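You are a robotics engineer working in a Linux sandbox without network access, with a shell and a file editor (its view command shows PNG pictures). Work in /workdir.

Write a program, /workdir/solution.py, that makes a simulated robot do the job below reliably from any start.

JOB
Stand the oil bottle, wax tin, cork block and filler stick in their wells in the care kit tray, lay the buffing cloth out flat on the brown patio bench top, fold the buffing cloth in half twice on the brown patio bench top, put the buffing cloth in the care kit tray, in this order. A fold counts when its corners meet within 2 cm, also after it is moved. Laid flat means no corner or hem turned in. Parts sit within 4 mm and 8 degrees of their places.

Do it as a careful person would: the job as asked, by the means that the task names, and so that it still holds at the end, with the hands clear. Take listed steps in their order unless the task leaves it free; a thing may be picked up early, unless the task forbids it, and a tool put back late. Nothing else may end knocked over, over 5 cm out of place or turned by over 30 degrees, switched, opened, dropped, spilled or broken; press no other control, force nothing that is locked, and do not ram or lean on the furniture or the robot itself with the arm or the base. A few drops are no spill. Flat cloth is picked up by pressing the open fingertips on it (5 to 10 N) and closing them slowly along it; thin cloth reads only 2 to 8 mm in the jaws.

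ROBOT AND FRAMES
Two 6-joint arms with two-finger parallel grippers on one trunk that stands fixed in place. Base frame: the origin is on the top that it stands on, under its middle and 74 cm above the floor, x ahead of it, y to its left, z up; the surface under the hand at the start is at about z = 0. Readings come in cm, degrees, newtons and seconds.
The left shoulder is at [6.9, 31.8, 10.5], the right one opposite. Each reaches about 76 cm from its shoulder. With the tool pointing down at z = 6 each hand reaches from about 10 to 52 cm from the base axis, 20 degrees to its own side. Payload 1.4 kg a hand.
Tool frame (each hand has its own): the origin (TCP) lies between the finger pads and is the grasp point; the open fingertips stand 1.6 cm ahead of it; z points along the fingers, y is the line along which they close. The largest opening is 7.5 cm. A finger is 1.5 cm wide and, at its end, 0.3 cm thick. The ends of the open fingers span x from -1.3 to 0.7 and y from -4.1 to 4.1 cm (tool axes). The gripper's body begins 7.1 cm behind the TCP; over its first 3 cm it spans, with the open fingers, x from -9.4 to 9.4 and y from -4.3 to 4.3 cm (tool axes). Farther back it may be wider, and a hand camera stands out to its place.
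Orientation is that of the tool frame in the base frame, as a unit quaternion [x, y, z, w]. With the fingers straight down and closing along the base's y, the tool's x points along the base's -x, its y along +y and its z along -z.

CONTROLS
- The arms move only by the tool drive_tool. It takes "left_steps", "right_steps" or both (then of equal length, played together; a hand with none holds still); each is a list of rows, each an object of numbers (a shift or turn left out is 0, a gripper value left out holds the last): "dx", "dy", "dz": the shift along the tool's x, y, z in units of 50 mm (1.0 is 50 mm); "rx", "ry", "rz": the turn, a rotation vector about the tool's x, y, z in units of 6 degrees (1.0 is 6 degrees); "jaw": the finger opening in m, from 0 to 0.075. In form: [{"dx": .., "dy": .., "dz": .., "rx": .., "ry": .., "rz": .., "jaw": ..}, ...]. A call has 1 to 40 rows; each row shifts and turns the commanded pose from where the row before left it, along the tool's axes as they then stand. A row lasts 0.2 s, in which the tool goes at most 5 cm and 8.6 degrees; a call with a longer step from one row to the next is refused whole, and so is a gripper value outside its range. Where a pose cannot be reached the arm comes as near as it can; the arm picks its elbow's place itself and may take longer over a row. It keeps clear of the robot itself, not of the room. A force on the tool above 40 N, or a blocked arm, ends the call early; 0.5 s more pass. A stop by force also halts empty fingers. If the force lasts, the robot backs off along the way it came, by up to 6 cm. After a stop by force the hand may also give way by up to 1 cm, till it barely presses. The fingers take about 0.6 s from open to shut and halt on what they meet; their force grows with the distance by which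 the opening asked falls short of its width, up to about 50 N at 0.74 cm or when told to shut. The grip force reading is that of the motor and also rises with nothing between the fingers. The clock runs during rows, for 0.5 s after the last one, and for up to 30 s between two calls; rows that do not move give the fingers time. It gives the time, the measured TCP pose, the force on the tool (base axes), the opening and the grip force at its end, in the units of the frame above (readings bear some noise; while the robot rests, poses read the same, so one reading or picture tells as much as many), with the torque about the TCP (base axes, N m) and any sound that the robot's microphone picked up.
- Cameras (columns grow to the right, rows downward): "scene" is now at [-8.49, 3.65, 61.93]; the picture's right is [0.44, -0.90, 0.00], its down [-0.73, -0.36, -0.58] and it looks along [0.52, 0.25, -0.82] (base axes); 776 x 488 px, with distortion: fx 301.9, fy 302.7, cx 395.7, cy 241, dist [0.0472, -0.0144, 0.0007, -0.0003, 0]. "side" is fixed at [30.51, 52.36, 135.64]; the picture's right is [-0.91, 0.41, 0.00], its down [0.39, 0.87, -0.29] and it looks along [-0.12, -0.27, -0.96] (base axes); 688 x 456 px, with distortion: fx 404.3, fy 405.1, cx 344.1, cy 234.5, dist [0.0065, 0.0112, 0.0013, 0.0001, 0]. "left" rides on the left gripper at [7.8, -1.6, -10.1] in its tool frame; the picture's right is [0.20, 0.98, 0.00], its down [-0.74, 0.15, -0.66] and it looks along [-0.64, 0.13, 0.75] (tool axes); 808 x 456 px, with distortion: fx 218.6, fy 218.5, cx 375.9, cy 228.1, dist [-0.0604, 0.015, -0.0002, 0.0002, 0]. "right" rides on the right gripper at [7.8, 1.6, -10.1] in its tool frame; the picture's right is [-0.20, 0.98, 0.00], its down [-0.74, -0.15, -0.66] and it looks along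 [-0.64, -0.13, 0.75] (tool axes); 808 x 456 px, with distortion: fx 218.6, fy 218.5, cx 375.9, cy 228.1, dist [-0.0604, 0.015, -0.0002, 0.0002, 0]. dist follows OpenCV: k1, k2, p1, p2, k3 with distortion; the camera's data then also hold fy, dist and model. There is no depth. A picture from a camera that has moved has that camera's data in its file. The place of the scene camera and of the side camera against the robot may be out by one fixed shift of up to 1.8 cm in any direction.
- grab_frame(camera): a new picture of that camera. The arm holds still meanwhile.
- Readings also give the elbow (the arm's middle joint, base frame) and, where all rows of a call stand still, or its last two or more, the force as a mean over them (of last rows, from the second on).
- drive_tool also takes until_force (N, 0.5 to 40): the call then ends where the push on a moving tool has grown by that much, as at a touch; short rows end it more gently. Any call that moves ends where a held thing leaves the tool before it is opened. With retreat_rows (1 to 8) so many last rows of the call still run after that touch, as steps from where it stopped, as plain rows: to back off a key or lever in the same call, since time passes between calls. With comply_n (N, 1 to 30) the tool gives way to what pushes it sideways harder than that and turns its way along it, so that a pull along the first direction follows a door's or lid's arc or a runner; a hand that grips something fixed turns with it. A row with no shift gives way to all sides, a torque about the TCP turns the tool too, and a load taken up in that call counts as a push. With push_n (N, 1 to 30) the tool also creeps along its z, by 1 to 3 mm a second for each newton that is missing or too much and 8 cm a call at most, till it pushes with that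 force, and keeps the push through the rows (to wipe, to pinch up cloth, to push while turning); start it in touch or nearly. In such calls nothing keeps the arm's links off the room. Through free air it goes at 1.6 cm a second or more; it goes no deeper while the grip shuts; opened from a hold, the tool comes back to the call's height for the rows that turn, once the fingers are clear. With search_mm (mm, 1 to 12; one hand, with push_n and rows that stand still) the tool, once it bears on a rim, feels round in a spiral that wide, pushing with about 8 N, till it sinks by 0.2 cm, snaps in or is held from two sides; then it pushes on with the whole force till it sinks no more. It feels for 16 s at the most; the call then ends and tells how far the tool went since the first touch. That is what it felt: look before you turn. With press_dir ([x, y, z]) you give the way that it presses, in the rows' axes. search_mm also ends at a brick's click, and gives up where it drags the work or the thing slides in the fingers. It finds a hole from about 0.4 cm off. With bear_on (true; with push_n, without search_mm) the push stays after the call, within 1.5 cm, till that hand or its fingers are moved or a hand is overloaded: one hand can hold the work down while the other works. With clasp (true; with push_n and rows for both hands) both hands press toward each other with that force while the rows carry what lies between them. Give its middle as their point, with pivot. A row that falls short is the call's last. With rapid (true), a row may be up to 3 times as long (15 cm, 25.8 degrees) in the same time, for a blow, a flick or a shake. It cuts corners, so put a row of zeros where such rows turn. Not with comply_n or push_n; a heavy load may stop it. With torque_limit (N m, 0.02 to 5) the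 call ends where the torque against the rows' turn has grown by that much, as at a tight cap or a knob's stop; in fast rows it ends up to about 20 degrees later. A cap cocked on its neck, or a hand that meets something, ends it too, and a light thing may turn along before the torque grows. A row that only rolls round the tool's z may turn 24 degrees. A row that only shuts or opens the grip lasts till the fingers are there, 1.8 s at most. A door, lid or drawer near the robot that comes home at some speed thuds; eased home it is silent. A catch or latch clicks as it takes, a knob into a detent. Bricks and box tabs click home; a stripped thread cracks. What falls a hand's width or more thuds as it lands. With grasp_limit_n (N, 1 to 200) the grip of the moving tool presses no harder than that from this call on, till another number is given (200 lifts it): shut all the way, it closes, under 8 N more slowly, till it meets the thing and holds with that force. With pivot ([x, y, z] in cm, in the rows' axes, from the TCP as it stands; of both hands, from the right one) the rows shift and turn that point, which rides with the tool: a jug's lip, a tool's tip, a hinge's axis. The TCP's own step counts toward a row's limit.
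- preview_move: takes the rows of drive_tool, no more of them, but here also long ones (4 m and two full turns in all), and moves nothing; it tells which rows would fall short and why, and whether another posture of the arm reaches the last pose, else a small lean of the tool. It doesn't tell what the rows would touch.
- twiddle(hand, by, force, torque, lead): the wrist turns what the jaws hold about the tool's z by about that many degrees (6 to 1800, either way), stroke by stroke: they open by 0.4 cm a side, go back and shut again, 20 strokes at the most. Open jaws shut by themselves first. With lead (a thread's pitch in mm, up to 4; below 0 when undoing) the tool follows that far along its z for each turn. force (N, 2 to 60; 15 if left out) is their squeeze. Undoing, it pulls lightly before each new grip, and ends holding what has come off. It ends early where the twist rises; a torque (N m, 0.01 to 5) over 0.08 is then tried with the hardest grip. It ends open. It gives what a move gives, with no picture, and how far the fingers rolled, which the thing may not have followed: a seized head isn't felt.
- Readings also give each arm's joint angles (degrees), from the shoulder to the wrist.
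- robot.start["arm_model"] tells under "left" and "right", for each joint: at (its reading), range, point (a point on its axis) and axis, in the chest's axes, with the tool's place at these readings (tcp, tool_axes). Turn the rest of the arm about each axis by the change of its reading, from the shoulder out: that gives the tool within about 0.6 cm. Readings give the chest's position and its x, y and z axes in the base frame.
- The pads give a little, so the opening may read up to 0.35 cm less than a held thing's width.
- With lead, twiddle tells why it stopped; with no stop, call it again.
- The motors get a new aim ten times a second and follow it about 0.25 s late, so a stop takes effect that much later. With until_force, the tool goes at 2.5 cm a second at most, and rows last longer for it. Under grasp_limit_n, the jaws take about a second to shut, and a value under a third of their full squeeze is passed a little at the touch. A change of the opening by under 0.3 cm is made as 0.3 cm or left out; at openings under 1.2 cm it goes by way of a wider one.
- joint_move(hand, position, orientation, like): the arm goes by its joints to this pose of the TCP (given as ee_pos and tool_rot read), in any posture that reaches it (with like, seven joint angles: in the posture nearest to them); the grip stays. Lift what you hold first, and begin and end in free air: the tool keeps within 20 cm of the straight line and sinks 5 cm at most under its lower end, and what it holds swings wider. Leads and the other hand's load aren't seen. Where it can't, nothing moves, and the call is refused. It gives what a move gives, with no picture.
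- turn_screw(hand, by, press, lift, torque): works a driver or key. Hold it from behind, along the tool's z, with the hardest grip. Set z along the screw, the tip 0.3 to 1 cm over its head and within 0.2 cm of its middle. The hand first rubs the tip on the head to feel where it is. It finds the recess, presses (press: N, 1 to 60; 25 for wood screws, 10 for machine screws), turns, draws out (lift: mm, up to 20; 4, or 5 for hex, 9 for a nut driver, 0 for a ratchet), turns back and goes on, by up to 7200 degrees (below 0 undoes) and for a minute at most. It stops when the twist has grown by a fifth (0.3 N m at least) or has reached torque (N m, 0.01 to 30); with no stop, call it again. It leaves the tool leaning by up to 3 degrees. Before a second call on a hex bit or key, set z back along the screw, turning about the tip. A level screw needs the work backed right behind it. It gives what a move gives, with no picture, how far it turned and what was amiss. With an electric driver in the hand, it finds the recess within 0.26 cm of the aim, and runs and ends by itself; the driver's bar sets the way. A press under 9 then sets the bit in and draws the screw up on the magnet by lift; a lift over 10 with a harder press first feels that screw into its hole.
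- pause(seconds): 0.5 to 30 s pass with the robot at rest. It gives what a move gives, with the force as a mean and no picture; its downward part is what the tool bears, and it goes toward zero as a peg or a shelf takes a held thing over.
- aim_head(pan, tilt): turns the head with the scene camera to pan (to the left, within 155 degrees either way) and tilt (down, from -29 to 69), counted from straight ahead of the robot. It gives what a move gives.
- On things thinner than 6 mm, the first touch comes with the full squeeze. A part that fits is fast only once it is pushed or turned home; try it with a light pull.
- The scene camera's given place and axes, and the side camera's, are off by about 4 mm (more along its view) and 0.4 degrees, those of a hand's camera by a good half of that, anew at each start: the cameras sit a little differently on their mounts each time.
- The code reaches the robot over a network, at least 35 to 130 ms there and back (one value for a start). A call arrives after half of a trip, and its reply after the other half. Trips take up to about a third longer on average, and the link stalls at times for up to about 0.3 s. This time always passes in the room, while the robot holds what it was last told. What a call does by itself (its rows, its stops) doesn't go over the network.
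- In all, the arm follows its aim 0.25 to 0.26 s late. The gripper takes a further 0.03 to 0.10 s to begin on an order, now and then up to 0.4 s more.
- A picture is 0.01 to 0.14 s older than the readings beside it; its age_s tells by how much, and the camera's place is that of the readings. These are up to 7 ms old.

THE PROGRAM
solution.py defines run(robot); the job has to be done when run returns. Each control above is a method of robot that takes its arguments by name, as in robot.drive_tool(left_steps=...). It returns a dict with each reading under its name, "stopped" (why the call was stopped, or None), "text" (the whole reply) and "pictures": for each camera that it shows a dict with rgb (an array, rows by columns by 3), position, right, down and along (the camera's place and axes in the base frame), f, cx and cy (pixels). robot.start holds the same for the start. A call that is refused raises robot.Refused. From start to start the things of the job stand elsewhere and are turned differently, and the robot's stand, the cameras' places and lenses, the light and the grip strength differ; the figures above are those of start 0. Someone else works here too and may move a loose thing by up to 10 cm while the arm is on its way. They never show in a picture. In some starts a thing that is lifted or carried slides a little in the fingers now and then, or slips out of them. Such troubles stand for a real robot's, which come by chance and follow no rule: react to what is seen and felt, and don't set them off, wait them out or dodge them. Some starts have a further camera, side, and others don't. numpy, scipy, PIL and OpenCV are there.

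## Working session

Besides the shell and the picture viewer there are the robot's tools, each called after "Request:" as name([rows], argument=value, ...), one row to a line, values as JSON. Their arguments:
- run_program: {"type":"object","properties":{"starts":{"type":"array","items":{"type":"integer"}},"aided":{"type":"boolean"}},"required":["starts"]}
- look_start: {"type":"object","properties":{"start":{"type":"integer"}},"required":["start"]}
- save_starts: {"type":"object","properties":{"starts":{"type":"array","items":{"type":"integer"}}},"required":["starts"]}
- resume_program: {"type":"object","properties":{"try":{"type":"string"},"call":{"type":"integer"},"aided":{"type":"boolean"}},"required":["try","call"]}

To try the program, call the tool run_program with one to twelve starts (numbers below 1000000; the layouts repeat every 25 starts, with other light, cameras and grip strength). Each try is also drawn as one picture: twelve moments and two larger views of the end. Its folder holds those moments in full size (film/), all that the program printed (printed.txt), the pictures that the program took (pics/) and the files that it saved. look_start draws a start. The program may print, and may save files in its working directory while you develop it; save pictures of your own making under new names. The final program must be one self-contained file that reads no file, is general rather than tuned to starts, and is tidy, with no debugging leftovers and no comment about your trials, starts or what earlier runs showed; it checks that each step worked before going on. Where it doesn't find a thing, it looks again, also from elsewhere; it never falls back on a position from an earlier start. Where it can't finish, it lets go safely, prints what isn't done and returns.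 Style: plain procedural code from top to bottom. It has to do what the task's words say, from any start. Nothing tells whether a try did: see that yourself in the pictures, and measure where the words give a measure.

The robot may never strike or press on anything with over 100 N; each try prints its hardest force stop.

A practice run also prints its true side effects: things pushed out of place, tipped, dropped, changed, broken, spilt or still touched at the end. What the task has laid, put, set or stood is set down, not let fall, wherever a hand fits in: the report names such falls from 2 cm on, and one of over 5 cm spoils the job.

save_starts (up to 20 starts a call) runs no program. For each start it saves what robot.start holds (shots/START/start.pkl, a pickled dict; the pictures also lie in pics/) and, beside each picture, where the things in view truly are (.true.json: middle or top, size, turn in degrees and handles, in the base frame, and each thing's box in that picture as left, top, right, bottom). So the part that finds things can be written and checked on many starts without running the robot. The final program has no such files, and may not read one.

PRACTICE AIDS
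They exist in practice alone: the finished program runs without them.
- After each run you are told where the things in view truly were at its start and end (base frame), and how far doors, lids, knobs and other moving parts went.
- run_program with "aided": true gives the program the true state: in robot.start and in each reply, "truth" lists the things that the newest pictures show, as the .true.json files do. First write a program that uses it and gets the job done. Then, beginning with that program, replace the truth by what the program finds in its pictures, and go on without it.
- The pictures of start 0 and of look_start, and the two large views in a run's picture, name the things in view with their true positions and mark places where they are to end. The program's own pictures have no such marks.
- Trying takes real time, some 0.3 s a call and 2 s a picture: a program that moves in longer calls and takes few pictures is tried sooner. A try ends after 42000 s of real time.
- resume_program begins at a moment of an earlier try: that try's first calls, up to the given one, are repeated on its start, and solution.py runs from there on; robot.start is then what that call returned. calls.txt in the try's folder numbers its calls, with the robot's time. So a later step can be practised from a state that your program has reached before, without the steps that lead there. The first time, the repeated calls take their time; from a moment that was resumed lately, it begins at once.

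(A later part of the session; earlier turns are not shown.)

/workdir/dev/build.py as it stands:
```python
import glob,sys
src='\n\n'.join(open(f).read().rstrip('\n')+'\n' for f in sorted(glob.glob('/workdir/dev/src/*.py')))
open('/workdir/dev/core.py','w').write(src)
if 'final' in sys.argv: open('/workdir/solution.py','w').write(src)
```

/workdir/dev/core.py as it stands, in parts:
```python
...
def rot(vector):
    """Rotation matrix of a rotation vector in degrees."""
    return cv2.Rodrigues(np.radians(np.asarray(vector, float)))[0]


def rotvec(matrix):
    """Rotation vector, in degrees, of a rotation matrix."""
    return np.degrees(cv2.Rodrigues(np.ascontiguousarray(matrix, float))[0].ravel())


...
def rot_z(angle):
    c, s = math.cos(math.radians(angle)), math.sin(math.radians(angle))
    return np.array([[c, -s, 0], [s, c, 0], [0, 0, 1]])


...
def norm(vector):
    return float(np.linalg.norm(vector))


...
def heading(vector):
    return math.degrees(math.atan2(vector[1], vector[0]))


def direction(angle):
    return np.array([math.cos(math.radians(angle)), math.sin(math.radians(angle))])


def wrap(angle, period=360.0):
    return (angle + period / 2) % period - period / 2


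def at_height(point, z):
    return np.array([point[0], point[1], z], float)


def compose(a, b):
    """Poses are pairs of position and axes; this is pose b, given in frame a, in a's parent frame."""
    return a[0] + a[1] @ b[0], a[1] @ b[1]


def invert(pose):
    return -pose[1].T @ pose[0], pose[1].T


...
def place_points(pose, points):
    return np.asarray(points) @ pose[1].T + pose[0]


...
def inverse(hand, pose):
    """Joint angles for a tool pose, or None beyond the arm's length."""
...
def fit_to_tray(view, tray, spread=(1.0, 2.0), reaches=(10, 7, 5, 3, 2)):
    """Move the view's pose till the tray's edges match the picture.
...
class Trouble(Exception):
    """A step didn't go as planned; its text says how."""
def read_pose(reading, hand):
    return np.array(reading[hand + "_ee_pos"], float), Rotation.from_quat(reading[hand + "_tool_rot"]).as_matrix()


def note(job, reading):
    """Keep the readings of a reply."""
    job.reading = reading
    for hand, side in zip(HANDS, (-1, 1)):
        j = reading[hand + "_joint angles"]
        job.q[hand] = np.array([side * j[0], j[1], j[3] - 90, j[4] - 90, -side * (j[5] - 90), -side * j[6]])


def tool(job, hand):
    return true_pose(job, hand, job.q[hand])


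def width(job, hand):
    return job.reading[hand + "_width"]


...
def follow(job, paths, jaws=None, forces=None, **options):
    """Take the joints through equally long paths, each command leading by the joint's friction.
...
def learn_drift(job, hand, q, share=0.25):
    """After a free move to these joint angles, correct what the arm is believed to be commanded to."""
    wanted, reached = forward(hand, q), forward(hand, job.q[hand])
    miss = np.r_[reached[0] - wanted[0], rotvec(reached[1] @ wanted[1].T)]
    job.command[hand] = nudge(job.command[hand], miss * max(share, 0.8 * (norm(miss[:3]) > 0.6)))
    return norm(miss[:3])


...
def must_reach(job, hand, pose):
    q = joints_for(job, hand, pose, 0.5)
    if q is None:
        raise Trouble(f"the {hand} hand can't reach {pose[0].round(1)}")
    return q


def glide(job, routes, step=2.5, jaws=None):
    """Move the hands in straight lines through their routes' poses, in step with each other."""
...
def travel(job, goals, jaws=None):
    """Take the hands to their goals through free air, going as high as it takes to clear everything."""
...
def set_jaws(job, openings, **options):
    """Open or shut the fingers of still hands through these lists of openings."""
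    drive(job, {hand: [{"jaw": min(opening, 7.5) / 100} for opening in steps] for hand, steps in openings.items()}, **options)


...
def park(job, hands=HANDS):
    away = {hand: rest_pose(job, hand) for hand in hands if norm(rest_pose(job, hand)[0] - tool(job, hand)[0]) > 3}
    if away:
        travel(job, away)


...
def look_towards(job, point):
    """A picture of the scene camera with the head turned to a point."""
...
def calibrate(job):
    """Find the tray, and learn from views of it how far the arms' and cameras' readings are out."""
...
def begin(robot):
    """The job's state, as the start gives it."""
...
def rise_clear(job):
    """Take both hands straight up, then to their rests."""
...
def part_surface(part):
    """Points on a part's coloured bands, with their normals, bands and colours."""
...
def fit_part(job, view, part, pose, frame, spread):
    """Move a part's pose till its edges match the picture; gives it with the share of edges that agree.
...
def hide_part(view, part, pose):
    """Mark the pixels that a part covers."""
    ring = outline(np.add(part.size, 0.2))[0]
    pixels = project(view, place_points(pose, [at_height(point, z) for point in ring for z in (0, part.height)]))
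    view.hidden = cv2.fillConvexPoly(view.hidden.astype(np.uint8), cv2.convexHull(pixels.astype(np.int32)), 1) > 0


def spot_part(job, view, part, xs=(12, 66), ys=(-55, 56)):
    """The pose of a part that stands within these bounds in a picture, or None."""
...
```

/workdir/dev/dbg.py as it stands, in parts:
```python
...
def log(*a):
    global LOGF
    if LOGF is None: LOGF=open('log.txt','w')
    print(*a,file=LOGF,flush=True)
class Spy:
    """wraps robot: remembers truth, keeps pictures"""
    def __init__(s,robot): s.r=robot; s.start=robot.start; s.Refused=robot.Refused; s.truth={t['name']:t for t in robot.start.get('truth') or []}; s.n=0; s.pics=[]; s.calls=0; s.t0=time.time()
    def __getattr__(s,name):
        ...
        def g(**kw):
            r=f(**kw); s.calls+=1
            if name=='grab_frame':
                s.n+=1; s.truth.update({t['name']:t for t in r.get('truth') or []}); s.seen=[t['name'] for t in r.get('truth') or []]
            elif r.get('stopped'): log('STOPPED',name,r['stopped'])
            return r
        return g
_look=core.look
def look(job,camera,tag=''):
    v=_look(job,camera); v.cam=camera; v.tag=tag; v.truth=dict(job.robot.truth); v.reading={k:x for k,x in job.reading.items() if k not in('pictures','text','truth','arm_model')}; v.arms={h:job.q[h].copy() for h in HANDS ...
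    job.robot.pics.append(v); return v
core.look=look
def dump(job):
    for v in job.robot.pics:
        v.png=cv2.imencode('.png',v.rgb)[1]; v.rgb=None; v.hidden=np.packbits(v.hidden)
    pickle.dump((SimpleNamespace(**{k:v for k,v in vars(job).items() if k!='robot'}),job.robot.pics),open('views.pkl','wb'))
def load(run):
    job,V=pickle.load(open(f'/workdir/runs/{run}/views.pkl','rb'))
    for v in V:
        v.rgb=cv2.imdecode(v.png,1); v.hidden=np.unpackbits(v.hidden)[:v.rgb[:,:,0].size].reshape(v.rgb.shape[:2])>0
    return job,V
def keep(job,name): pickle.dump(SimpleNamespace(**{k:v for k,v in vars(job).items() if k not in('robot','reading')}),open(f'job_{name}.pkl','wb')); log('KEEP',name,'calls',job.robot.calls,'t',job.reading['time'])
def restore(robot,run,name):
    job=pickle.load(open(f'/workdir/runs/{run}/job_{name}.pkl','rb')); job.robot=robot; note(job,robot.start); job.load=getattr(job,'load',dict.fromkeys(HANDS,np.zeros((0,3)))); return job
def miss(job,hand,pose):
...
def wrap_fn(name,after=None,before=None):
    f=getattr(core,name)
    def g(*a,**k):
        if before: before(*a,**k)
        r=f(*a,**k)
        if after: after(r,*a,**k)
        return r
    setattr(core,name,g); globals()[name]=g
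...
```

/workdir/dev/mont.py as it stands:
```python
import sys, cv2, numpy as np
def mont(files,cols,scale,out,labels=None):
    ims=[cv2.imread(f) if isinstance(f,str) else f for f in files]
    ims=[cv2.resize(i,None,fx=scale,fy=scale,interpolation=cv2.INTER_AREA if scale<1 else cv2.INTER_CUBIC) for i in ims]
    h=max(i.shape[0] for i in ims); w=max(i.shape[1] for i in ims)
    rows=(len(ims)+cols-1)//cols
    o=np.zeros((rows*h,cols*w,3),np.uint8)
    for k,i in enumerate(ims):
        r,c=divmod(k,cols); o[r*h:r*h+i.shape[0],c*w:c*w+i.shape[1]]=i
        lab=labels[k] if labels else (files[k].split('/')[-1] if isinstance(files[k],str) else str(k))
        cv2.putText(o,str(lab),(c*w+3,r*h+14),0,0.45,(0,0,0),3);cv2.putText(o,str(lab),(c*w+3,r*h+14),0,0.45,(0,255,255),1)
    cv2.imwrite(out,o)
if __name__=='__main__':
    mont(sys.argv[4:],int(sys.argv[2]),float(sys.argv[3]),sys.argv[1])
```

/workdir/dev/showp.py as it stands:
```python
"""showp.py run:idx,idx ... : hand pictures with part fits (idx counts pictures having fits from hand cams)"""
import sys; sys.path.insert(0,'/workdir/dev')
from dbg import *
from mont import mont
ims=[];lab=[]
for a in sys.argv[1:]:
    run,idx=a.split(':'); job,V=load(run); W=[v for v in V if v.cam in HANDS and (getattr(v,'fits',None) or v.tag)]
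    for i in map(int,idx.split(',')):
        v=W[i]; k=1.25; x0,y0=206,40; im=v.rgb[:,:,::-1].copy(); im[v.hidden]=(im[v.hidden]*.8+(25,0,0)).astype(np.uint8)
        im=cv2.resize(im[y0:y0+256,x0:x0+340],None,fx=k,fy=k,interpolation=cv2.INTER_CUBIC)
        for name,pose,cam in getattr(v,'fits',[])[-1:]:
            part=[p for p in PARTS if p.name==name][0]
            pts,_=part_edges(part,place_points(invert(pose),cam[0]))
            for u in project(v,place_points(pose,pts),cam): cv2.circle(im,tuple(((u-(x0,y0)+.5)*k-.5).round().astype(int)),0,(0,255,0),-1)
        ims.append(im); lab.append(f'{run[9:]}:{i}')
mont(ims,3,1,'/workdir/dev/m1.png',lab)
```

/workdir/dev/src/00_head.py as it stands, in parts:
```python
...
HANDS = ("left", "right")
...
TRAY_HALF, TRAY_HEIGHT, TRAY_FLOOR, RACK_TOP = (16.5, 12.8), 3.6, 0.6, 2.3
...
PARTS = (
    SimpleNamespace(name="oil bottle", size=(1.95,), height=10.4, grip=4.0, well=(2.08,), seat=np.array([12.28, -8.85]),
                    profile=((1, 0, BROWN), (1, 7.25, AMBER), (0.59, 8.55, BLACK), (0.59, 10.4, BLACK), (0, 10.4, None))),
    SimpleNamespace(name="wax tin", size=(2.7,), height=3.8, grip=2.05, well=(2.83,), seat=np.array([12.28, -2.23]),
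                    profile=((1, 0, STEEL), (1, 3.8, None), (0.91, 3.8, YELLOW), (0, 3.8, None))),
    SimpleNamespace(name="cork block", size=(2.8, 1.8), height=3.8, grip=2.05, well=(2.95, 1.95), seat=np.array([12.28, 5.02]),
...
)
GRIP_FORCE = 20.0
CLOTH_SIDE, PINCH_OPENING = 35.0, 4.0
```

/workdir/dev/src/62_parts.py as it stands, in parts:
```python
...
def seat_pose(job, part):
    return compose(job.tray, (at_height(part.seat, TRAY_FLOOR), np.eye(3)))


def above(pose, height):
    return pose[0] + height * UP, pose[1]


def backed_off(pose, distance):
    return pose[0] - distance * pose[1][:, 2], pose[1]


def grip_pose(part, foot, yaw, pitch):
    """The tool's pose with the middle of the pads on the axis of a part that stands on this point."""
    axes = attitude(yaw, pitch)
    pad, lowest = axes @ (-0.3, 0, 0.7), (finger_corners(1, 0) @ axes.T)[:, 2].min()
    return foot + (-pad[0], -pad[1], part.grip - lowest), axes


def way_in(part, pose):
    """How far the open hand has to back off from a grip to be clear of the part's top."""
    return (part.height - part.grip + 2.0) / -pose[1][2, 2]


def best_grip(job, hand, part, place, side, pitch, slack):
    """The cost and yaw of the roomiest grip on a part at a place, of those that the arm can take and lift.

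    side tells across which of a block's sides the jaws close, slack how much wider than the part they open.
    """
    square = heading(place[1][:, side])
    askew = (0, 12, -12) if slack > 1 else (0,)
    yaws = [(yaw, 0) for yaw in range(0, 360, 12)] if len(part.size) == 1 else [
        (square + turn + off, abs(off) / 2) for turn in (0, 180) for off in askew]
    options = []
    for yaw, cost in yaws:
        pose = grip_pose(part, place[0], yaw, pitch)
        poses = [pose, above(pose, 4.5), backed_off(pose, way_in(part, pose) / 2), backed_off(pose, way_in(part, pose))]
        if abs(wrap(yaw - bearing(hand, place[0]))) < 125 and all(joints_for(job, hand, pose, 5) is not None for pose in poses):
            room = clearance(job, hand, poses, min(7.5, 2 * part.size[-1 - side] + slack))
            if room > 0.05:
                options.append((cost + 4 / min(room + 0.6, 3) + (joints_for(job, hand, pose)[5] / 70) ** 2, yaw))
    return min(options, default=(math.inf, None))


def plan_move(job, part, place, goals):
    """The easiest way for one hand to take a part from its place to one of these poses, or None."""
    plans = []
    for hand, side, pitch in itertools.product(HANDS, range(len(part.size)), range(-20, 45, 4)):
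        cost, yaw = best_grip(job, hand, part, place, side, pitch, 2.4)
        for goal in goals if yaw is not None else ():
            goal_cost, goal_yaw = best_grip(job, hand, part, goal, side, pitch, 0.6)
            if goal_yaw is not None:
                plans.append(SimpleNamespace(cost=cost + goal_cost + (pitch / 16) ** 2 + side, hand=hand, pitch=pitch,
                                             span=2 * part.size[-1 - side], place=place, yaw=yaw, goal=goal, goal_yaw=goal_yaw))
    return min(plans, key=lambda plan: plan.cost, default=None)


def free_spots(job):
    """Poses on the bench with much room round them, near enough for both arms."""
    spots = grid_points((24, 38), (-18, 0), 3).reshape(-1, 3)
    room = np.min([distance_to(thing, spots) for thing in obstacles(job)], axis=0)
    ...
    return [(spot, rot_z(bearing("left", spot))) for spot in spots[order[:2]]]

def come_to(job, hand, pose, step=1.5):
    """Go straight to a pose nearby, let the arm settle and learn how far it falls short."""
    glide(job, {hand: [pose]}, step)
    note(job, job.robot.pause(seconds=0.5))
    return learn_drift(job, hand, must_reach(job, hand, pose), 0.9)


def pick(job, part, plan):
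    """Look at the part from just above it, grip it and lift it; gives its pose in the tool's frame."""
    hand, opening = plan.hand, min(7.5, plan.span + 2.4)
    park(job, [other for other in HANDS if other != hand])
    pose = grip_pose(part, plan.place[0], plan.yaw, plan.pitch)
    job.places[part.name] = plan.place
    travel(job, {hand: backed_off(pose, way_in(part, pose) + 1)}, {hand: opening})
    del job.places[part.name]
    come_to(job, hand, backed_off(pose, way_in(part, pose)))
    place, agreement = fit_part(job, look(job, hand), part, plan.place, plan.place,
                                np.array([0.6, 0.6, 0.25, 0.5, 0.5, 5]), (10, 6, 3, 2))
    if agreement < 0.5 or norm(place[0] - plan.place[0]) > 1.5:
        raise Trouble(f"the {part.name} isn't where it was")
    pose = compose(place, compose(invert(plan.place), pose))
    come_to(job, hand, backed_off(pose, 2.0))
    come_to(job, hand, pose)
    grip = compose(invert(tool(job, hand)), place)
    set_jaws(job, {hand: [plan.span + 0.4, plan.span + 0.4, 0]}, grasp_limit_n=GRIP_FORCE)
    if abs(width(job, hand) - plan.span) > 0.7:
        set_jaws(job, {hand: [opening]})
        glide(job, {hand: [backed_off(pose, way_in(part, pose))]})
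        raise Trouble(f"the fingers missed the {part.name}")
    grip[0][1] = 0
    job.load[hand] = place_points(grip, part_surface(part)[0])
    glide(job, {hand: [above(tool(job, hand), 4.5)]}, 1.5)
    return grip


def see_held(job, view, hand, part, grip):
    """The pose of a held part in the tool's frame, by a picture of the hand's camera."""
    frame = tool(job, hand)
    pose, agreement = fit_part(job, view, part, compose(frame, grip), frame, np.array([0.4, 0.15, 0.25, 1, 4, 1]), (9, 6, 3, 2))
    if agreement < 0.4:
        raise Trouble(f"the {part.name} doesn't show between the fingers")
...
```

```bash
cd /workdir; python3 - <<'E'
p='dev/src/62_parts.py'; s=open(p).read()
s=s.replace("askew = (0, 12, -12) if slack > 1 else (0,)","askew = (0, 12, -12) if slack > RELEASE_SLACK else (0,)").replace("side, pitch, 2.4)","side, pitch, GRIP_SLACK)").replace("side, pitch, 0.6)","side, pitch, RELEASE_SLACK)")
i=s.index('def come_to')
s=s[:i]+'''def come_to(job, hand, pose, step=1.5):
    """Go straight to a pose nearby, let the arm settle and learn how far it falls short."""
    glide(job, {hand: [pose]}, step)
    note(job, job.robot.pause(seconds=0.5))
    learn_drift(job, hand, must_reach(job, hand, pose), 0.5)


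def pick(job, part, plan):
    """Look at the part from just above it, grip it and lift it; gives its pose in the tool's frame."""
    hand, opening = plan.hand, min(7.5, plan.span + GRIP_SLACK)
    pose = grip_pose(part, plan.place[0], plan.yaw, plan.pitch)
    job.places[part.name] = plan.place
    travel(job, {hand: backed_off(pose, way_in(part, pose) + 1)}, {hand: opening})
    come_to(job, hand, backed_off(pose, way_in(part, pose)))
    place, agreement = fit_part(job, look(job, hand), part, plan.place, plan.place, (0.6, 0.6, 0.2, 0.5, 0.5, 3))
    if agreement < 0.5:
        raise Trouble(f"the {part.name} isn't where it was")
    pose = compose(place, compose(invert(plan.place), pose))
    come_to(job, hand, backed_off(pose, 2.0))
    come_to(job, hand, pose)
    set_jaws(job, {hand: [plan.span + 0.6, plan.span + 0.6, 0]}, grasp_limit_n=GRIP_FORCE)
    if abs(width(job, hand) - plan.span) > 0.7:
        set_jaws(job, {hand: [opening]})
        glide(job, {hand: [backed_off(pose, way_in(part, pose))]})
        raise Trouble(f"the fingers missed the {part.name}")
    square = place[0], rot_z(wrap(plan.yaw - heading(plan.place[1][:, 0]), 90) * (len(part.size) == 2)) @ place[1]
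    place, _ = fit_part(job, look(job, hand), part, square, square, (0.2, 0.2, 0.1, 0.7, 0.7, 3))
    grip = compose(invert(tool(job, hand)), place)
    del job.places[part.name]
    job.load[hand] = place_points(grip, part_surface(part)[0])
    glide(job, {hand: [above(tool(job, hand), 4.5)]}, 1.5)
    return grip


def see_held(job, view, hand, part, grip):
    """The pose of a held part in the tool's frame: as it was, unless the picture shows that it has slid."""
    frame = tool(job, hand)
    held, still = fit_part(job, view, part, compose(frame, grip), frame, (0.04, 0.04, 0.04, 0.3, 0.3, 0.3))
    slid, moved = fit_part(job, view, part, compose(frame, grip), frame, (0.4, 0.1, 0.4, 0.5, 4, 0.5))
    job.trace("held", round(still, 2), round(moved, 2), place_points(invert(frame), slid[0]) - grip[0], rotvec(frame[1].T @ slid[1] @ grip[1].T))
    if max(still, moved) < 0.4:
        raise Trouble(f"the {part.name} doesn't show between the fingers")
    hide_part(view, part, slid)
    return compose(invert(frame), slid) if moved > still + 0.2 else grip


def see_seat(job, view, part):
    """Where a part's seat is by a hand's picture, in that arm's own reckoning."""
    for other in PARTS:
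        if other.name in job.places:
            hide_part(view, other, job.places[other.name])
    believed = view.pose
    match = fit_to_tray(view, job.tray, (0.5, 0.7))
    fitted, view.pose = view.pose, believed
    if not match:
        raise Trouble("the tray isn't where it was")
    return compose(believed, compose(invert(fitted), seat_pose(job, part)))


def release(job, part, plan):
    """Open the fingers a little and back off from the part that they held."""
    hand, pose = plan.hand, tool(job, plan.hand)
    set_jaws(job, {hand: [plan.span + RELEASE_SLACK] * 3})
    job.load[hand] = np.zeros((0, 3))
    glide(job, {hand: [backed_off(pose, way_in(part, pose))]}, 1.0)


def tool_over(part, goal, grip, yaw):
    """The tool's pose that stands a part, held with this grip, on a goal, with the hand as near this yaw as can be."""
    pose = compose(goal, invert(grip))
    turn = yaw + 90 - heading(pose[1][:, 1])
    turn = turn if len(part.size) == 1 else 180 * round(turn / 180)
    return compose((goal[0], goal[1] @ rot_z(turn)), invert(grip))


def set_down(job, part, plan, grip):
    """Stand a held part on the bench."""
    hand, pose = plan.hand, tool_over(part, plan.goal, grip, plan.goal_yaw)
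    travel(job, {hand: above(pose, 4.5)})
    pose = tool_over(part, plan.goal, see_held(job, look(job, hand), hand, part, grip), plan.goal_yaw)
    come_to(job, hand, above(pose, 1.5))
    glide(job, {hand: [above(pose, -0.6)]}, 0.8)
    release(job, part, plan)
    job.places[part.name] = plan.goal


def insert(job, part, plan, grip):
    """Bring a held part over its well, line the two up by the hand's camera and lower it in."""
    hand, lip = plan.hand, RACK_TOP - TRAY_FLOOR
    travel(job, {hand: above(tool_over(part, plan.goal, grip, plan.goal_yaw), 4.5)})
    for attempt in range(5):
        for height in (lip + 1.3, lip + 0.6, lip + 0.4, None):
            view = look(job, hand)
            grip = see_held(job, view, hand, part, grip)
            seat = see_seat(job, view, part)
            pose = tool_over(part, seat, grip, plan.goal_yaw)
            off = place_points(invert(seat), compose(tool(job, hand), grip)[0])
            job.trace("off", off, rotvec(seat[1].T @ tool(job, hand)[1] @ grip[1]))
            if height is None or (norm(off[:2]) < 0.16 and off[2] < lip + 1.0):
                break
            come_to(job, hand, above(pose, height))
        glide(job, {hand: [above(pose, -0.3)]}, 0.6)
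        for radius in (0.25, 0.5):
            job.trace("down", place_points(invert(seat), compose(tool(job, hand), grip)[0]))
            if (tool(job, hand)[0] - pose[0])[2] > 0.4:
                rim = [(pose[0] + at_height(radius * direction(angle), -0.5), pose[1]) for angle in range(0, 360, 45)]
                follow(job, {hand: [must_reach(job, hand, pose) for pose in (*rim, above(pose, -0.5))]})
        if (tool(job, hand)[0] - pose[0])[2] < 0.5:
            release(job, part, plan)
            job.places[part.name] = seat_pose(job, part)
            return
        come_to(job, hand, above(pose, lip + 2.0))
    raise Trouble(f"the {part.name} doesn't go into its well")


def survey(job, parts):
    """Look where the tray and these parts stand now."""
    park(job)
    view = look_towards(job, (42, 10))
    for part in parts:
        job.places[part.name] = spot_part(job, view, part)


def stand_in_well(job, part, waiting):
    for _ in range(4):
        survey(job, waiting)
        place = job.places.pop(part.name)
        plan = plan_move(job, part, place, [seat_pose(job, part)])
        direct = plan and plan.cost < 11.5
        plan = plan if direct else plan_move(job, part, place, free_spots(job))
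        job.trace("plan", part.name, direct, plan.hand, round(plan.cost, 1), plan.pitch, round(plan.yaw), round(plan.goal_yaw), plan.span, place[0])
        try:
            grip = pick(job, part, plan)
        except Trouble as trouble:
            job.trace("TROUBLE", trouble)
            continue
        if direct:
            return insert(job, part, plan, grip)
        set_down(job, part, plan, grip)
'''
open(p,'w').write(s)
p='dev/src/00_head.py'; s=open(p).read()
s=s.replace("GRIP_FORCE = 20.0","GRIP_FORCE, GRIP_SLACK, RELEASE_SLACK = 20.0, 2.4, 1.0")
open(p,'w').write(s)
p='dev/dbg.py'; s=open(p).read()
s=s.replace("""            r=f(**kw); s.calls+=1
""","""            r=f(**kw); s.calls+=1
            if name=='drive_tool':
                for h in HANDS:
                    if h+'_steps' not in kw: continue
                    Q=[]
                    for w in kw[h+'_steps']:
                        s.cmd[h]=compose(s.cmd[h],(5*np.array([w.get(k,0) for k in('dx','dy','dz')]),rot(6*np.array([w.get(k,0) for k in('rx','ry','rz')])))); Q.append(inverse(h,s.cmd[h]))
                    if r['stopped']: s.cmd[h]=read_pose(r,h)
                    s.moves.append((h,Q,inverse(h,read_pose(r,h)),r['stopped'],s.calls))
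""").replace("s.t0=time.time()","s.t0=time.time(); s.cmd={h:read_pose(robot.start,h) for h in HANDS}; s.moves=[]")
s=s.replace("def dump(job):\n","def dump(job):\n    job.moves=job.robot.moves; job.trace=None\n").replace("if k not in('robot','reading')","if k not in('robot','reading','trace')").replace("job.robot=robot; note(job,robot.start);","job.robot=robot; job.trace=log; note(job,robot.start);")
open(p,'w').write(s)
E
python3 dev/build.py; cd dev; python3 t27.py | grep -E "NONE \[NONE|NONE\]|w wax" | cut -c1-200; cd ..
cat > solution.py <<'E'
import sys; sys.path.insert(0,'/workdir/dev')
from dbg import *
def _fit(r,job,view,part,*a,**k):
    if view.cam!='scene' and a[2][0]>.1 and a[2][1]>.15: log('   fit',part.name,view.cam,round(r[1],2),r[0][0]-a[0][0])
    view.fits=getattr(view,'fits',[])+[(part.name,r[0],view.pose)]
wrap_fn('fit_part',_fit)
@guarded
def run(robot,box):
    job=begin(robot); box.append(job); job.trace=log
    rise_clear(job); calibrate(job); keep(job,'cal')
    for k,part in enumerate(PARTS):
        stand_in_well(job,part,PARTS[k:]); log('DONE',part.name,job.reading['time'],robot.calls)
    park(job); look(job,'scene','end'); keep(job,'parts')
    for part in PARTS:
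        t=[t for n,t in robot.truth.items() if n.endswith(part.name)][0]
        log('END',part.name,np.array(t['centre'])-robot.truth['care kit tray']['centre']-at_height(part.seat,part.height/2-1.2),t['tilt'])
E
```

```text
(no output)
```

Request:
run_program(starts=[2,4,8,12,14,19,22,23], aided=true)

```text
start 2: the program ran to its end; ended at 227 s after 139 calls; force stops 0; side effects: none; picture: runs/029_start2/film.png
truly, at the start (base frame, cm): worktop oil bottle middle [55.1, 28.2, 5.2], turned -165.0 degrees; wax tin middle [38.1, -0.2, 1.9], turned 90.0 degrees; cork block middle [55.9, 15.9, 1.9], turned -34.0 degrees; filler stick middle [47.9, 39.7, 3.4], turned 169.0 degrees; buffing cloth middle [3.6, 62.9, 2.3], its own corners [[15.2, 65.5, 0.2], [3.1, 68.2, 0.1], [-8.2, 65.7, -0.8], [-0.4, 55.2, 0.1]], 18% lying open; brown patio bench top top [27.0, -15.0, 0.0], turned -90.0 degrees; care kit tray top [28.6, 17.0, 0.6], turned -90.0 degrees
truly, at the end (base frame, cm): worktop oil bottle middle [44.8, 8.1, 5.8], turned 144.0 degrees; wax tin middle [44.6, 14.7, 2.5], turned -138.0 degrees; cork block middle [44.7, 22.0, 2.5], turned -89.0 degrees; filler stick middle [44.6, 26.9, 4.0], turned 149.0 degrees; buffing cloth middle [3.6, 62.9, 2.3], its own corners [[15.2, 65.5, 0.2], [3.1, 68.2, 0.1], [-8.2, 65.7, -0.8], [-0.4, 55.2, 0.1]], 18% lying open; brown patio bench top top [27.0, -15.0, 0.0], turned -90.0 degrees; care kit tray top [28.6, 17.0, 0.6], turned -90.0 degrees; care kit carton middle [4.5, -61.0, 5.5], turned 96.0 degrees

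start 4: the program ran to its end; ended at 81 s after 49 calls; force stops 0; side effects: none; picture: runs/029_start4/film.png
truly, at the start (base frame, cm): worktop oil bottle middle [46.5, -9.8, 5.2], turned 160.0 degrees; wax tin middle [53.8, 25.9, 1.9], turned -67.0 degrees; cork block middle [53.7, 37.6, 1.9], turned -82.0 degrees; filler stick middle [37.2, 40.2, 3.4], turned 32.0 degrees; buffing cloth middle [5.6, 63.0, 1.8], its own corners [[18.3, 65.6, 0.3], [6.0, 67.8, 0.1], [-6.3, 68.9, 0.1], [0.5, 50.2, 0.1]], 23% lying open; brown patio bench top top [27.0, -15.0, 0.0], turned -90.0 degrees; care kit tray top [28.6, 17.0, 0.6], turned -90.0 degrees; care kit tray middle [32.5, 17.0, 1.8], turned 90.0 degrees
truly, at the end (base frame, cm): worktop oil bottle middle [56.1, -3.3, 2.0], turned -28.0 degrees; wax tin middle [53.8, 25.9, 1.9], turned -67.0 degrees; cork block middle [53.7, 37.6, 1.9], turned -82.0 degrees; filler stick middle [37.2, 40.2, 3.4], turned 32.0 degrees; buffing cloth middle [5.6, 63.0, 1.8], its own corners [[18.3, 65.6, 0.3], [6.0, 67.8, 0.1], [-6.3, 68.9, 0.1], [0.5, 50.2, 0.1]], 23% lying open; brown patio bench top top [27.0, -15.0, 0.0], turned -90.0 degrees; care kit tray top [28.5, 17.0, 0.6], turned -90.0 degrees; care kit tray middle [32.5, 17.0, 1.8], turned 90.0 degrees

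start 8: the program ran to its end; ended at 259 s after 156 calls; force stops 0; side effects: none; picture: runs/029_start8/film.png
truly, at the start (base frame, cm): worktop oil bottle middle [42.6, 29.3, 5.2], turned 31.0 degrees; wax tin middle [42.1, -13.8, 1.9], turned 126.0 degrees; cork block middle [50.9, 5.6, 1.9], turned 99.0 degrees; filler stick middle [49.2, 17.9, 3.4], turned 178.0 degrees; buffing cloth middle [1.6, 58.6, 2.2], its own corners [[14.3, 62.4, 0.4], [2.4, 64.9, 0.1], [-9.1, 63.7, 0.1], [-3.6, 49.6, 0.1]], 21% lying open; brown patio bench top top [22.0, -20.0, 0.0], turned -90.0 degrees; care kit tray top [23.6, 12.0, 0.6], turned -90.0 degrees; care kit tray middle [27.5, 12.0, 1.8], turned 90.0 degrees
truly, at the end (base frame, cm): worktop oil bottle middle [39.7, 3.2, 5.8], turned -63.0 degrees; wax tin middle [39.6, 9.9, 2.5], turned 138.0 degrees; cork block middle [39.7, 17.1, 2.5], turned -90.0 degrees; filler stick middle [39.7, 21.9, 4.0], turned -169.0 degrees; buffing cloth middle [1.6, 58.6, 2.2], its own corners [[14.3, 62.4, 0.4], [2.4, 64.9, 0.1], [-9.1, 63.7, 0.1], [-3.6, 49.6, 0.1]], 21% lying open; brown patio bench top top [22.0, -20.0, 0.0], turned -90.0 degrees; care kit tray top [23.6, 12.0, 0.6], turned -90.0 degrees; care kit carton middle [-0.5, -66.0, 5.5], turned 96.0 degrees

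start 12: the program ran to its end; ended at 279 s after 162 calls; force stops 0; side effects: none; picture: runs/029_start12/film.png
truly, at the start (base frame, cm): worktop oil bottle middle [54.3, 3.3, 5.2], turned -174.0 degrees; wax tin middle [45.8, -11.7, 1.9], turned -175.0 degrees; cork block middle [49.3, 11.5, 1.9], turned -15.0 degrees; filler stick middle [39.9, -10.2, 3.4], turned -111.0 degrees; buffing cloth middle [0.2, 52.2, 2.1], its own corners [[12.3, 54.7, 0.1], [0.3, 57.3, 0.1], [-11.4, 57.5, 0.1], [-6.1, 43.8, 0.2]], 21% lying open; brown patio bench top top [22.0, -20.0, 0.0], turned -90.0 degrees; care kit tray top [23.6, 12.0, 0.6], turned -90.0 degrees; care kit tray middle [27.5, 12.0, 1.8], turned 90.0 degrees
truly, at the end (base frame, cm): worktop oil bottle middle [39.6, 3.3, 5.8], turned 163.0 degrees; wax tin middle [39.5, 9.9, 2.5], turned 174.0 degrees; cork block middle [39.7, 17.1, 2.5], turned 91.0 degrees; filler stick middle [39.6, 21.9, 4.0], turned -72.0 degrees; buffing cloth middle [0.2, 52.2, 2.1], its own corners [[12.3, 54.7, 0.1], [0.3, 57.3, 0.1], [-11.4, 57.5, 0.1], [-6.1, 43.8, 0.2]], 21% lying open; brown patio bench top top [22.0, -20.0, 0.0], turned -90.0 degrees; care kit tray top [23.5, 12.0, 0.6], turned -90.0 degrees; care kit carton middle [-0.5, -66.0, 5.5], turned 96.0 degrees

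start 14: the program ran to its end; ended at 242 s after 160 calls; force stops 0; side effects: ck block is still touched; picture: runs/029_start14/film.png
truly, at the start (base frame, cm): worktop oil bottle middle [55.1, 39.3, 5.2], turned -79.0 degrees; wax tin middle [50.0, -11.7, 1.9], turned -146.0 degrees; cork block middle [53.9, 28.9, 1.9], turned 158.0 degrees; filler stick middle [54.1, 21.7, 3.4], turned -180.0 degrees; buffing cloth middle [3.9, 57.7, 2.0], its own corners [[17.3, 60.3, 0.1], [4.2, 62.1, 0.1], [-8.4, 63.5, 0.1], [0.4, 49.6, 0.1]], 21% lying open; brown patio bench top top [27.0, -15.0, 0.0], turned -90.0 degrees; care kit tray top [28.6, 17.0, 0.6], turned -90.0 degrees
truly, at the end (base frame, cm): worktop oil bottle middle [44.8, 8.3, 5.8], turned -127.0 degrees; wax tin middle [44.6, 14.8, 2.5], turned -135.0 degrees; cork block middle [44.7, 22.0, 6.0], turned 90.0 degrees; filler stick middle [54.1, 21.7, 3.4], turned -180.0 degrees; buffing cloth middle [3.9, 57.7, 2.0], its own corners [[17.3, 60.3, 0.1], [4.2, 62.1, 0.1], [-8.4, 63.5, 0.1], [0.4, 49.6, 0.1]], 21% lying open; brown patio bench top top [27.0, -15.0, 0.0], turned -90.0 degrees; care kit tray top [28.6, 17.0, 0.6], turned -90.0 degrees; care kit tray middle [32.5, 17.0, 1.8], turned 90.0 degrees; care kit carton middle [4.5, -61.0, 5.5], turned 96.0 degrees

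start 19: the program ran to its end; ended at 266 s after 165 calls; force stops 0; side effects: none; picture: runs/029_start19/film.png
truly, at the start (base frame, cm): worktop oil bottle middle [45.1, 33.7, 5.2], turned -167.0 degrees; wax tin middle [54.1, -2.0, 1.9], turned 5.0 degrees; cork block middle [53.9, 11.1, 1.9], turned -116.0 degrees; filler stick middle [56.9, 19.7, 3.4], turned -114.0 degrees; buffing cloth middle [7.1, 63.3, 2.0], its own corners [[18.7, 68.1, 0.2], [5.1, 68.9, 0.1], [-4.9, 68.3, 0.1], [2.0, 54.2, 0.1]], 22% lying open; brown patio bench top top [27.0, -15.0, 0.0], turned -90.0 degrees; care kit tray top [28.6, 17.0, 0.6], turned -90.0 degrees; care kit tray middle [32.5, 17.0, 1.8], turned 90.0 degrees
truly, at the end (base frame, cm): worktop oil bottle middle [44.6, 8.3, 5.8], turned 75.0 degrees; wax tin middle [44.8, 14.8, 2.5], turned -5.0 degrees; cork block middle [44.8, 22.0, 2.5], turned -89.0 degrees; filler stick middle [44.8, 26.9, 4.0], turned -113.0 degrees; buffing cloth middle [7.1, 63.3, 2.0], its own corners [[18.7, 68.1, 0.2], [5.1, 68.9, 0.1], [-4.9, 68.3, 0.1], [2.0, 54.2, 0.1]], 22% lying open; brown patio bench top top [27.0, -15.0, 0.0], turned -90.0 degrees; care kit tray top [28.6, 17.0, 0.6], turned -90.0 degrees; care kit carton middle [4.5, -61.0, 5.5], turned 96.0 degrees

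start 22: the program ran to its end; ended at 228 s after 142 calls; force stops 0; side effects: none; picture: runs/029_start22/film.png
truly, at the start (base frame, cm): worktop oil bottle middle [53.5, 17.8, 5.2], turned -59.0 degrees; wax tin middle [46.8, -4.3, 1.9], turned 91.0 degrees; cork block middle [54.1, 30.3, 1.9], turned -54.0 degrees; filler stick middle [48.9, -14.4, 3.4], turned -143.0 degrees; buffing cloth middle [12.6, 64.3, 1.9], its own corners [[24.9, 67.2, 0.3], [12.5, 69.4, 0.1], [0.4, 66.0, 0.1], [8.5, 54.2, 0.2]], 21% lying open; brown patio bench top top [27.0, -15.0, 0.0], turned -90.0 degrees; care kit tray top [28.6, 17.0, 0.6], turned -90.0 degrees; care kit tray middle [32.5, 17.0, 1.8], turned 90.0 degrees
truly, at the end (base frame, cm): worktop oil bottle middle [44.6, 8.3, 5.8], turned -83.0 degrees; wax tin middle [44.6, 15.0, 2.5], turned 69.0 degrees; cork block middle [44.7, 22.0, 2.5], turned -89.0 degrees; filler stick middle [44.6, 26.9, 4.0], turned -121.0 degrees; buffing cloth middle [12.6, 64.3, 1.9], its own corners [[24.9, 67.2, 0.3], [12.5, 69.4, 0.1], [0.4, 66.0, 0.1], [8.5, 54.2, 0.2]], 21% lying open; brown patio bench top top [27.0, -15.0, 0.0], turned -90.0 degrees; care kit tray top [28.5, 17.0, 0.6], turned -90.0 degrees; care kit carton middle [4.5, -61.0, 5.5], turned 96.0 degrees

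start 23: the program ran to its end; ended at 245 s after 153 calls; force stops 0; side effects: none; picture: runs/029_start23/film.png
truly, at the start (base frame, cm): worktop oil bottle middle [56.2, 26.8, 5.2], turned 71.0 degrees; wax tin middle [47.1, -12.1, 1.9], turned 107.0 degrees; cork block middle [56.1, 3.4, 1.9], turned -117.0 degrees; filler stick middle [54.0, 31.9, 3.4], turned 68.0 degrees; buffing cloth middle [14.9, 65.5, 2.0], its own corners [[26.7, 67.2, 0.3], [15.8, 70.1, 0.1], [1.7, 70.9, 0.1], [11.6, 57.3, 0.3]], 22% lying open; brown patio bench top top [27.0, -15.0, 0.0], turned -90.0 degrees; care kit tray top [28.6, 17.0, 0.6], turned -90.0 degrees
truly, at the end (base frame, cm): worktop oil bottle middle [44.6, 8.1, 5.8], turned 77.0 degrees; wax tin middle [44.8, 14.8, 2.5], turned 118.0 degrees; cork block middle [44.6, 22.1, 2.5], turned -89.0 degrees; filler stick middle [44.8, 26.9, 4.0], turned 68.0 degrees; buffing cloth middle [14.9, 65.5, 2.0], its own corners [[26.7, 67.2, 0.3], [15.8, 70.1, 0.1], [1.7, 70.9, 0.1], [11.6, 57.3, 0.3]], 22% lying open; brown patio bench top top [27.0, -15.0, 0.0], turned -90.0 degrees; care kit tray top [28.6, 17.0, 0.6], turned -90.0 degrees; care kit carton middle [4.5, -61.0, 5.5], turned 96.0 degrees
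```

```bash
cd /workdir; cat runs/029_start4/log.txt | cut -c1-130 | grep -v "File\|\^\^"; echo; sed -n '/DONE wax/,$p' runs/029_start14/log.txt | cut -c1-120| grep -v "File\|\^\^"; grep -h "^down" runs/029*/log.txt | awk '{gsub(/[\[\]]/,""); printf "%s ", $4}'; echo; grep -h "TROUBLE\|STOPPED" runs/029*/log.txt; tail -8 runs/029_start4/calls.txt
```

```text
KEEP cal calls 36 t 56.9
plan oil bottle True right 6.3 28 24 48 3.9 [ 47.26 -10.15  -0.  ]
   fit oil bottle right 0.67 [-0.3  -0.13 -0.29]
   fit oil bottle right 0.47 [ 0.05 -0.05  0.03]
STOPPED drive_tool stopped in row 7 (right hand): the held thing left the tool; the commanded pose is now the measured one
FAILED t, plan, grip)
    travel(job, {hand: above(tool_over(part, plan.goal, grip, plan.goal_yaw), 4.5)})
    follow(job, paths, jaws)
    send(job, commands, jaws, **options)
    drive(job, {hand: rows[hand][first:first + 40] for hand in rows}, **options)
    raise Trouble(job.reading["stopped"])
core.Trouble: stopped in row 7 (right hand): the held thing left the tool; the commanded pose is now the measured one


DONE wax tin 136.2 83
plan cork block True left 7.1 16 68 0 3.6 [53.93 28.86 -0.  ]
   fit cork block left 0.8 [-0.23  0.41  0.07]
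   fit cork block left 0.87 [-0.06  0.06  0.03]
held 0.74 0.74 [-0.13  0.02  0.1 ] [-0.06 -0.77  0.05]
off [-0.4  -0.09  4.76] [0.07 0.07 0.1 ]
held 0.68 0.8 [-0.42  0.03  0.35] [-0.04 -2.04  0.02]
off [ 0.04 -0.27  3.53] [-0.34 -1.05 -0.49]
held 0.81 0.83 [-0.09  0.01  0.04] [-0.   -0.68  0.01]
off [-0.17 -0.16  2.23] [ 0.06  0.24 -0.2 ]
held 0.87 0.93 [-0.11  0.01  0.07] [-0.01 -0.7   0.02]
off [0.08 0.03 2.18] [ 0.06 -0.23  0.09]
down [-0.21 -0.12  1.05]
down [-0.42 -0.11  0.73]
held 0.34 0.8 [-0.8   0.01 -0.31] [-0.   -4.34 -0.  ]
off [0.57 0.24 3.76] [ 0.29 -4.17 -0.1 ]
held 0.83 0.85 [ 0.01  0.   -0.01] [ 0.01  0.21 -0.01]
off [0.05 0.09 3.21] [ 0.32 -0.14 -0.1 ]
held 0.77 0.77 [-0.02 -0.    0.02] [-0.01 -0.02  0.01]
off [-0.   -0.05  2.6 ] [ 0.03 -0.24  0.05]
down [-0.13 -0.05  0.95]
down [-0.13 -0.08  0.95]
held 0.28 0.88 [-0.12  0.   -0.08] [ 0.01 -0.56 -0.  ]
off [ 0.15 -0.15  3.76] [-0.71 -0.72 -0.27]
held 0.77 0.87 [-0.06  0.    0.06] [-0.01 -0.32  0.  ]
off [0.06 0.03 3.11] [-0.07 -0.36 -0.11]
held 0.67 0.7 [ 0.05  0.   -0.04] [-0.    0.11 -0.01]
off [ 0.08 -0.01  2.44] [ 0.19 -0.21  0.  ]
down [0.05 0.11 0.95]
down [0.08 0.15 1.  ]
held 0.67 0.9 [-0.03  0.01 -0.09] [ 0.01 -0.58 -0.01]
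off [-0.15 -0.08  3.66] [-0.24 -0.42 -0.46]
held 0.67 0.82 [ 0.05 -0.01 -0.05] [ 0.02  0.74 -0.02]
off [ 0.03 -0.14  3.06] [-0.1  -0.09 -0.3 ]
held 0.53 0.6 [ 0.03  0.   -0.04] [-0.01  0.8  -0.  ]
off [-0.11 -0.02  2.16] [0.24 0.23 0.14]
down [-0.13 -0.1   0.98]
down [ 0.   -0.1   1.05]
held 0.69 0.87 [-0.05 -0.   -0.07] [ 0.   -0.97 -0.  ]
off [0.02 0.09 3.77] [-0.18 -0.1  -0.04]
held 0.69 0.87 [-0.01 -0.   -0.1 ] [ 0.01 -0.29 -0.02]
off [0.1  0.08 3.25] [-0.14 -0.02  0.  ]
held 0.4 0.63 [ 0.04 -0.01 -0.09] [ 0.  -5.7 -0. ]
off [-0.03 -0.08  2.42] [ 0.3  -5.83 -0.01]
down [-0.34 -0.01  0.91]
down [-0.24  0.12  0.97]
FAILED Traceback (most recent call last):
    try: f(Spy(robot),box)
    stand_in_well(job,part,PARTS[k:]); log('DONE',part.name,job.reading['time'],robot.calls)
    return insert(job, part, plan, grip)
    raise Trouble(f"the {part.name} doesn't go into its well")
core.Trouble: the cork block doesn't go into its well

0.11 0.11 -0.01 -0.01 -0.16 -0.16 -0.1 -0.1 0.21 0.21 -0.09 -0.09 1.05 0.73 0.95 0.95 0.95 1. 0.98 1.05 0.91 0.97 -0.07 -0.07 0.01 0.01 0.09 0.09 1.8 1.93 0.11 0.11 0.25 0.25 -0.04 -0.04 0.03 0.03 -0.01 -0.01 -0.06 -0.06 0.26 0.26 0.08 0.08 -0.02 -0.02 -0.1 -0.1 -0.04 -0.04 -0.1 -0.1 -0.04 -0.04 0.22 0.22 -0.04 -0.04 -0.12 -0.12 0.11 0.11 
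TROUBLE the wax tin isn't where it was
TROUBLE the cork block isn't where it was
TROUBLE the cork block isn't where it was
STOPPED drive_tool stopped in row 7 (right hand): the held thing left the tool; the commanded pose is now the measured one
42 69.5 s drive_tool
43 70.6 s pause
44 71.9 s drive_tool
45 73.0 s pause
46 75.5 s drive_tool
47 75.6 s grab_frame
48 77.5 s drive_tool
49 80.5 s drive_tool
```

View /workdir/runs/029_start4/film.png

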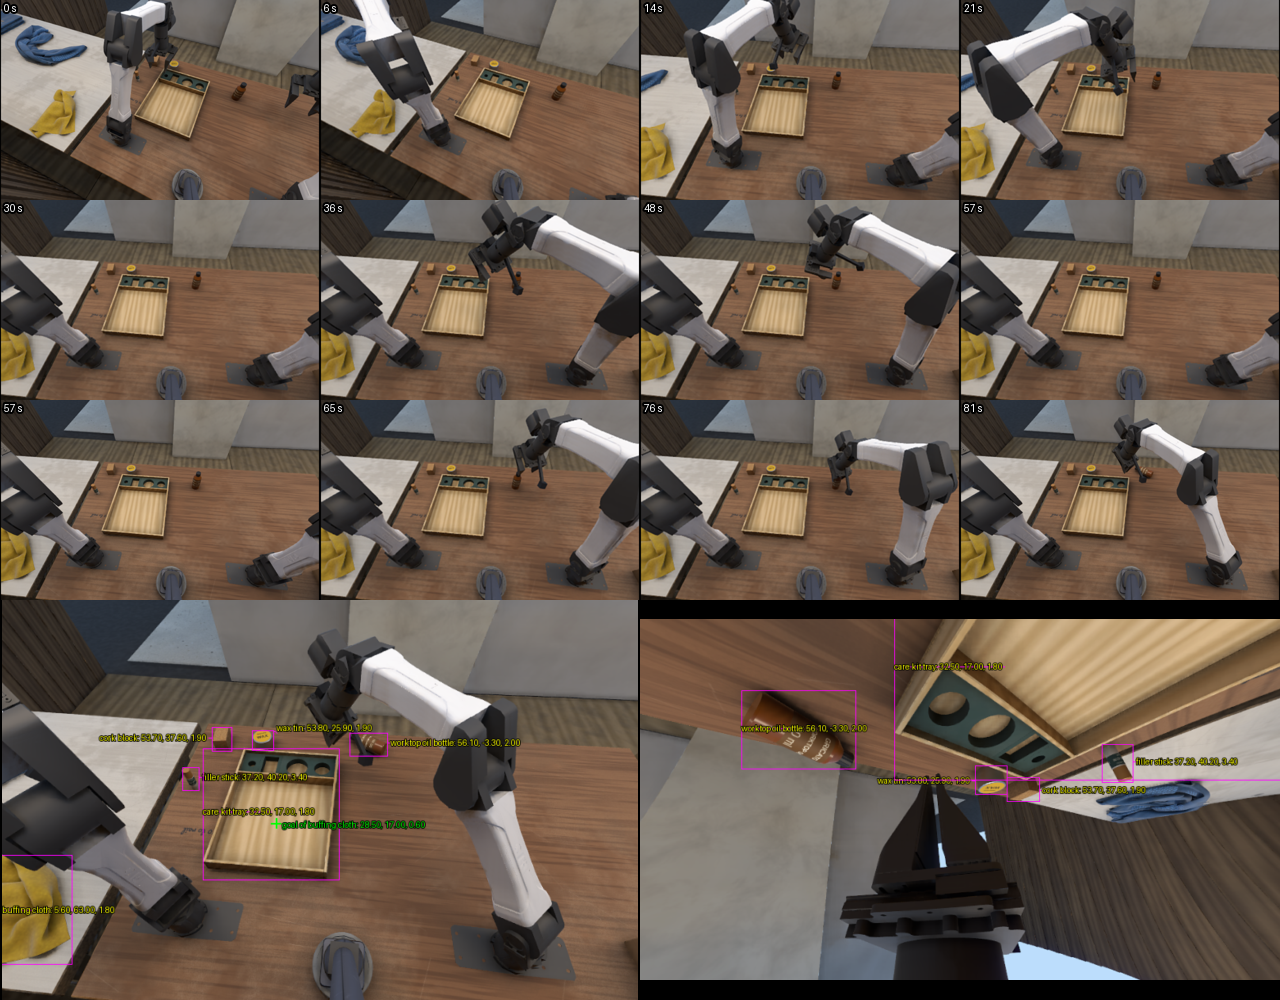

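```bash
cd /workdir; python3 - <<'E'
import sys; sys.path.insert(0,'dev')
from dbg import *
job,V=load('029_start4'); v=V[-1]; print({k:x for k,x in v.reading.items() if 'right' in k and ('width' in k or 'force' in k)}, v.truth['worktop oil bottle'])
job,V=load('029_start14')
for v in V[-18:]: t=v.truth['cork block']; print(v.cam,t['centre'],t['yaw'],t['tilt'],v.reading['left_width'],v.reading['left_gripper_force'],v.truth['care kit tray']['centre'],v.truth['care kit tray']['yaw'])
E
grep -B2 "TROUBLE" runs/029*/log.txt | cut -c1-150; python3 dev/showp.py 029_start4:0,1 029_start14:-18,-17,-13,-1
```

```text
{'right_force': [-4.6, -1.9, 0.8], 'right_mean force': [-5.16, -2.73, -0.57], 'right_width': 3.78, 'right_gripper_force': 15.9} {'name': 'worktop oil bottle', 'centre': [46.5, -9.9, 5.2], 'size': [3.9, 3.9, 10.4], 'yaw': 160.0, 'tilt': 0, 'foot_top_z': [0.0, 10.4]}
left [53.9, 28.9, 1.9] 158.0 0 5.95 0.1 [32.5, 17.0, 1.8] 90.0
left [53.7, 29.0, 1.9] 158.0 0 3.57 15.9 [32.5, 17.0, 1.8] 90.0
left [44.6, 22.0, 7.2] 91.0 1 3.57 15.8 [32.5, 17.0, 1.8] 90.0
left [44.9, 21.9, 6.0] 90.0 2 3.57 16.1 [32.5, 17.0, 1.8] 90.0
left [44.8, 22.0, 4.7] 90.0 1 3.57 15.8 [32.5, 17.0, 1.8] 90.0
left [45.0, 22.2, 4.6] 91.0 1 3.57 16.4 [32.5, 17.0, 1.8] 90.0
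left [45.1, 22.4, 6.0] 91.0 21 3.57 16.2 [32.5, 17.0, 1.8] 90.0
left [44.7, 22.2, 5.5] 91.0 17 3.57 16.4 [32.5, 17.0, 1.8] 90.0
left [44.7, 22.1, 4.8] 91.0 17 3.57 16.3 [32.5, 17.0, 1.8] 90.0
left [44.8, 22.0, 6.0] 91.0 19 3.57 16.5 [32.5, 17.0, 1.8] 90.0
left [44.7, 22.1, 5.3] 91.0 19 3.57 16.4 [32.5, 17.0, 1.8] 90.0
left [44.7, 22.1, 4.7] 91.0 19 3.57 15.9 [32.5, 17.0, 1.8] 90.0
left [44.5, 22.0, 5.9] 90.0 19 3.57 16.3 [32.5, 17.0, 1.8] 90.0
left [44.7, 22.0, 5.3] 90.0 19 3.57 16.6 [32.5, 17.0, 1.8] 90.0
left [44.5, 22.1, 4.4] 91.0 18 3.57 15.8 [32.5, 17.0, 1.8] 90.0
left [44.6, 22.2, 6.1] 91.0 19 3.57 16.2 [32.5, 17.0, 1.8] 90.0
left [44.7, 22.2, 5.6] 91.0 19 3.57 16.6 [32.5, 17.0, 1.8] 90.0
left [44.7, 22.1, 4.7] 91.0 19 3.57 16.5 [32.5, 17.0, 1.8] 90.0
runs/029_start12/log.txt-plan wax tin True left 10.7 36 336 324 5.4 [ 45.7  -11.56   0.  ]
runs/029_start12/log.txt-   fit wax tin left 0.49 [ 0.34  0.17 -0.  ]
runs/029_start12/log.txt:TROUBLE the wax tin isn't where it was
--
runs/029_start2/log.txt-plan cork block None left 6.9 20 326 207 5.6 [56.41 15.99 -0.  ]
runs/029_start2/log.txt-   fit cork block left 0.43 [ 0.87 -0.88  0.14]
runs/029_start2/log.txt:TROUBLE the cork block isn't where it was
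--
runs/029_start22/log.txt-plan cork block True left 5.0 16 35 0 3.6 [54.39 30.27 -0.  ]
runs/029_start22/log.txt-   fit cork block left 0.48 [ 0.69 -0.01  0.04]
runs/029_start22/log.txt:TROUBLE the cork block isn't where it was
```

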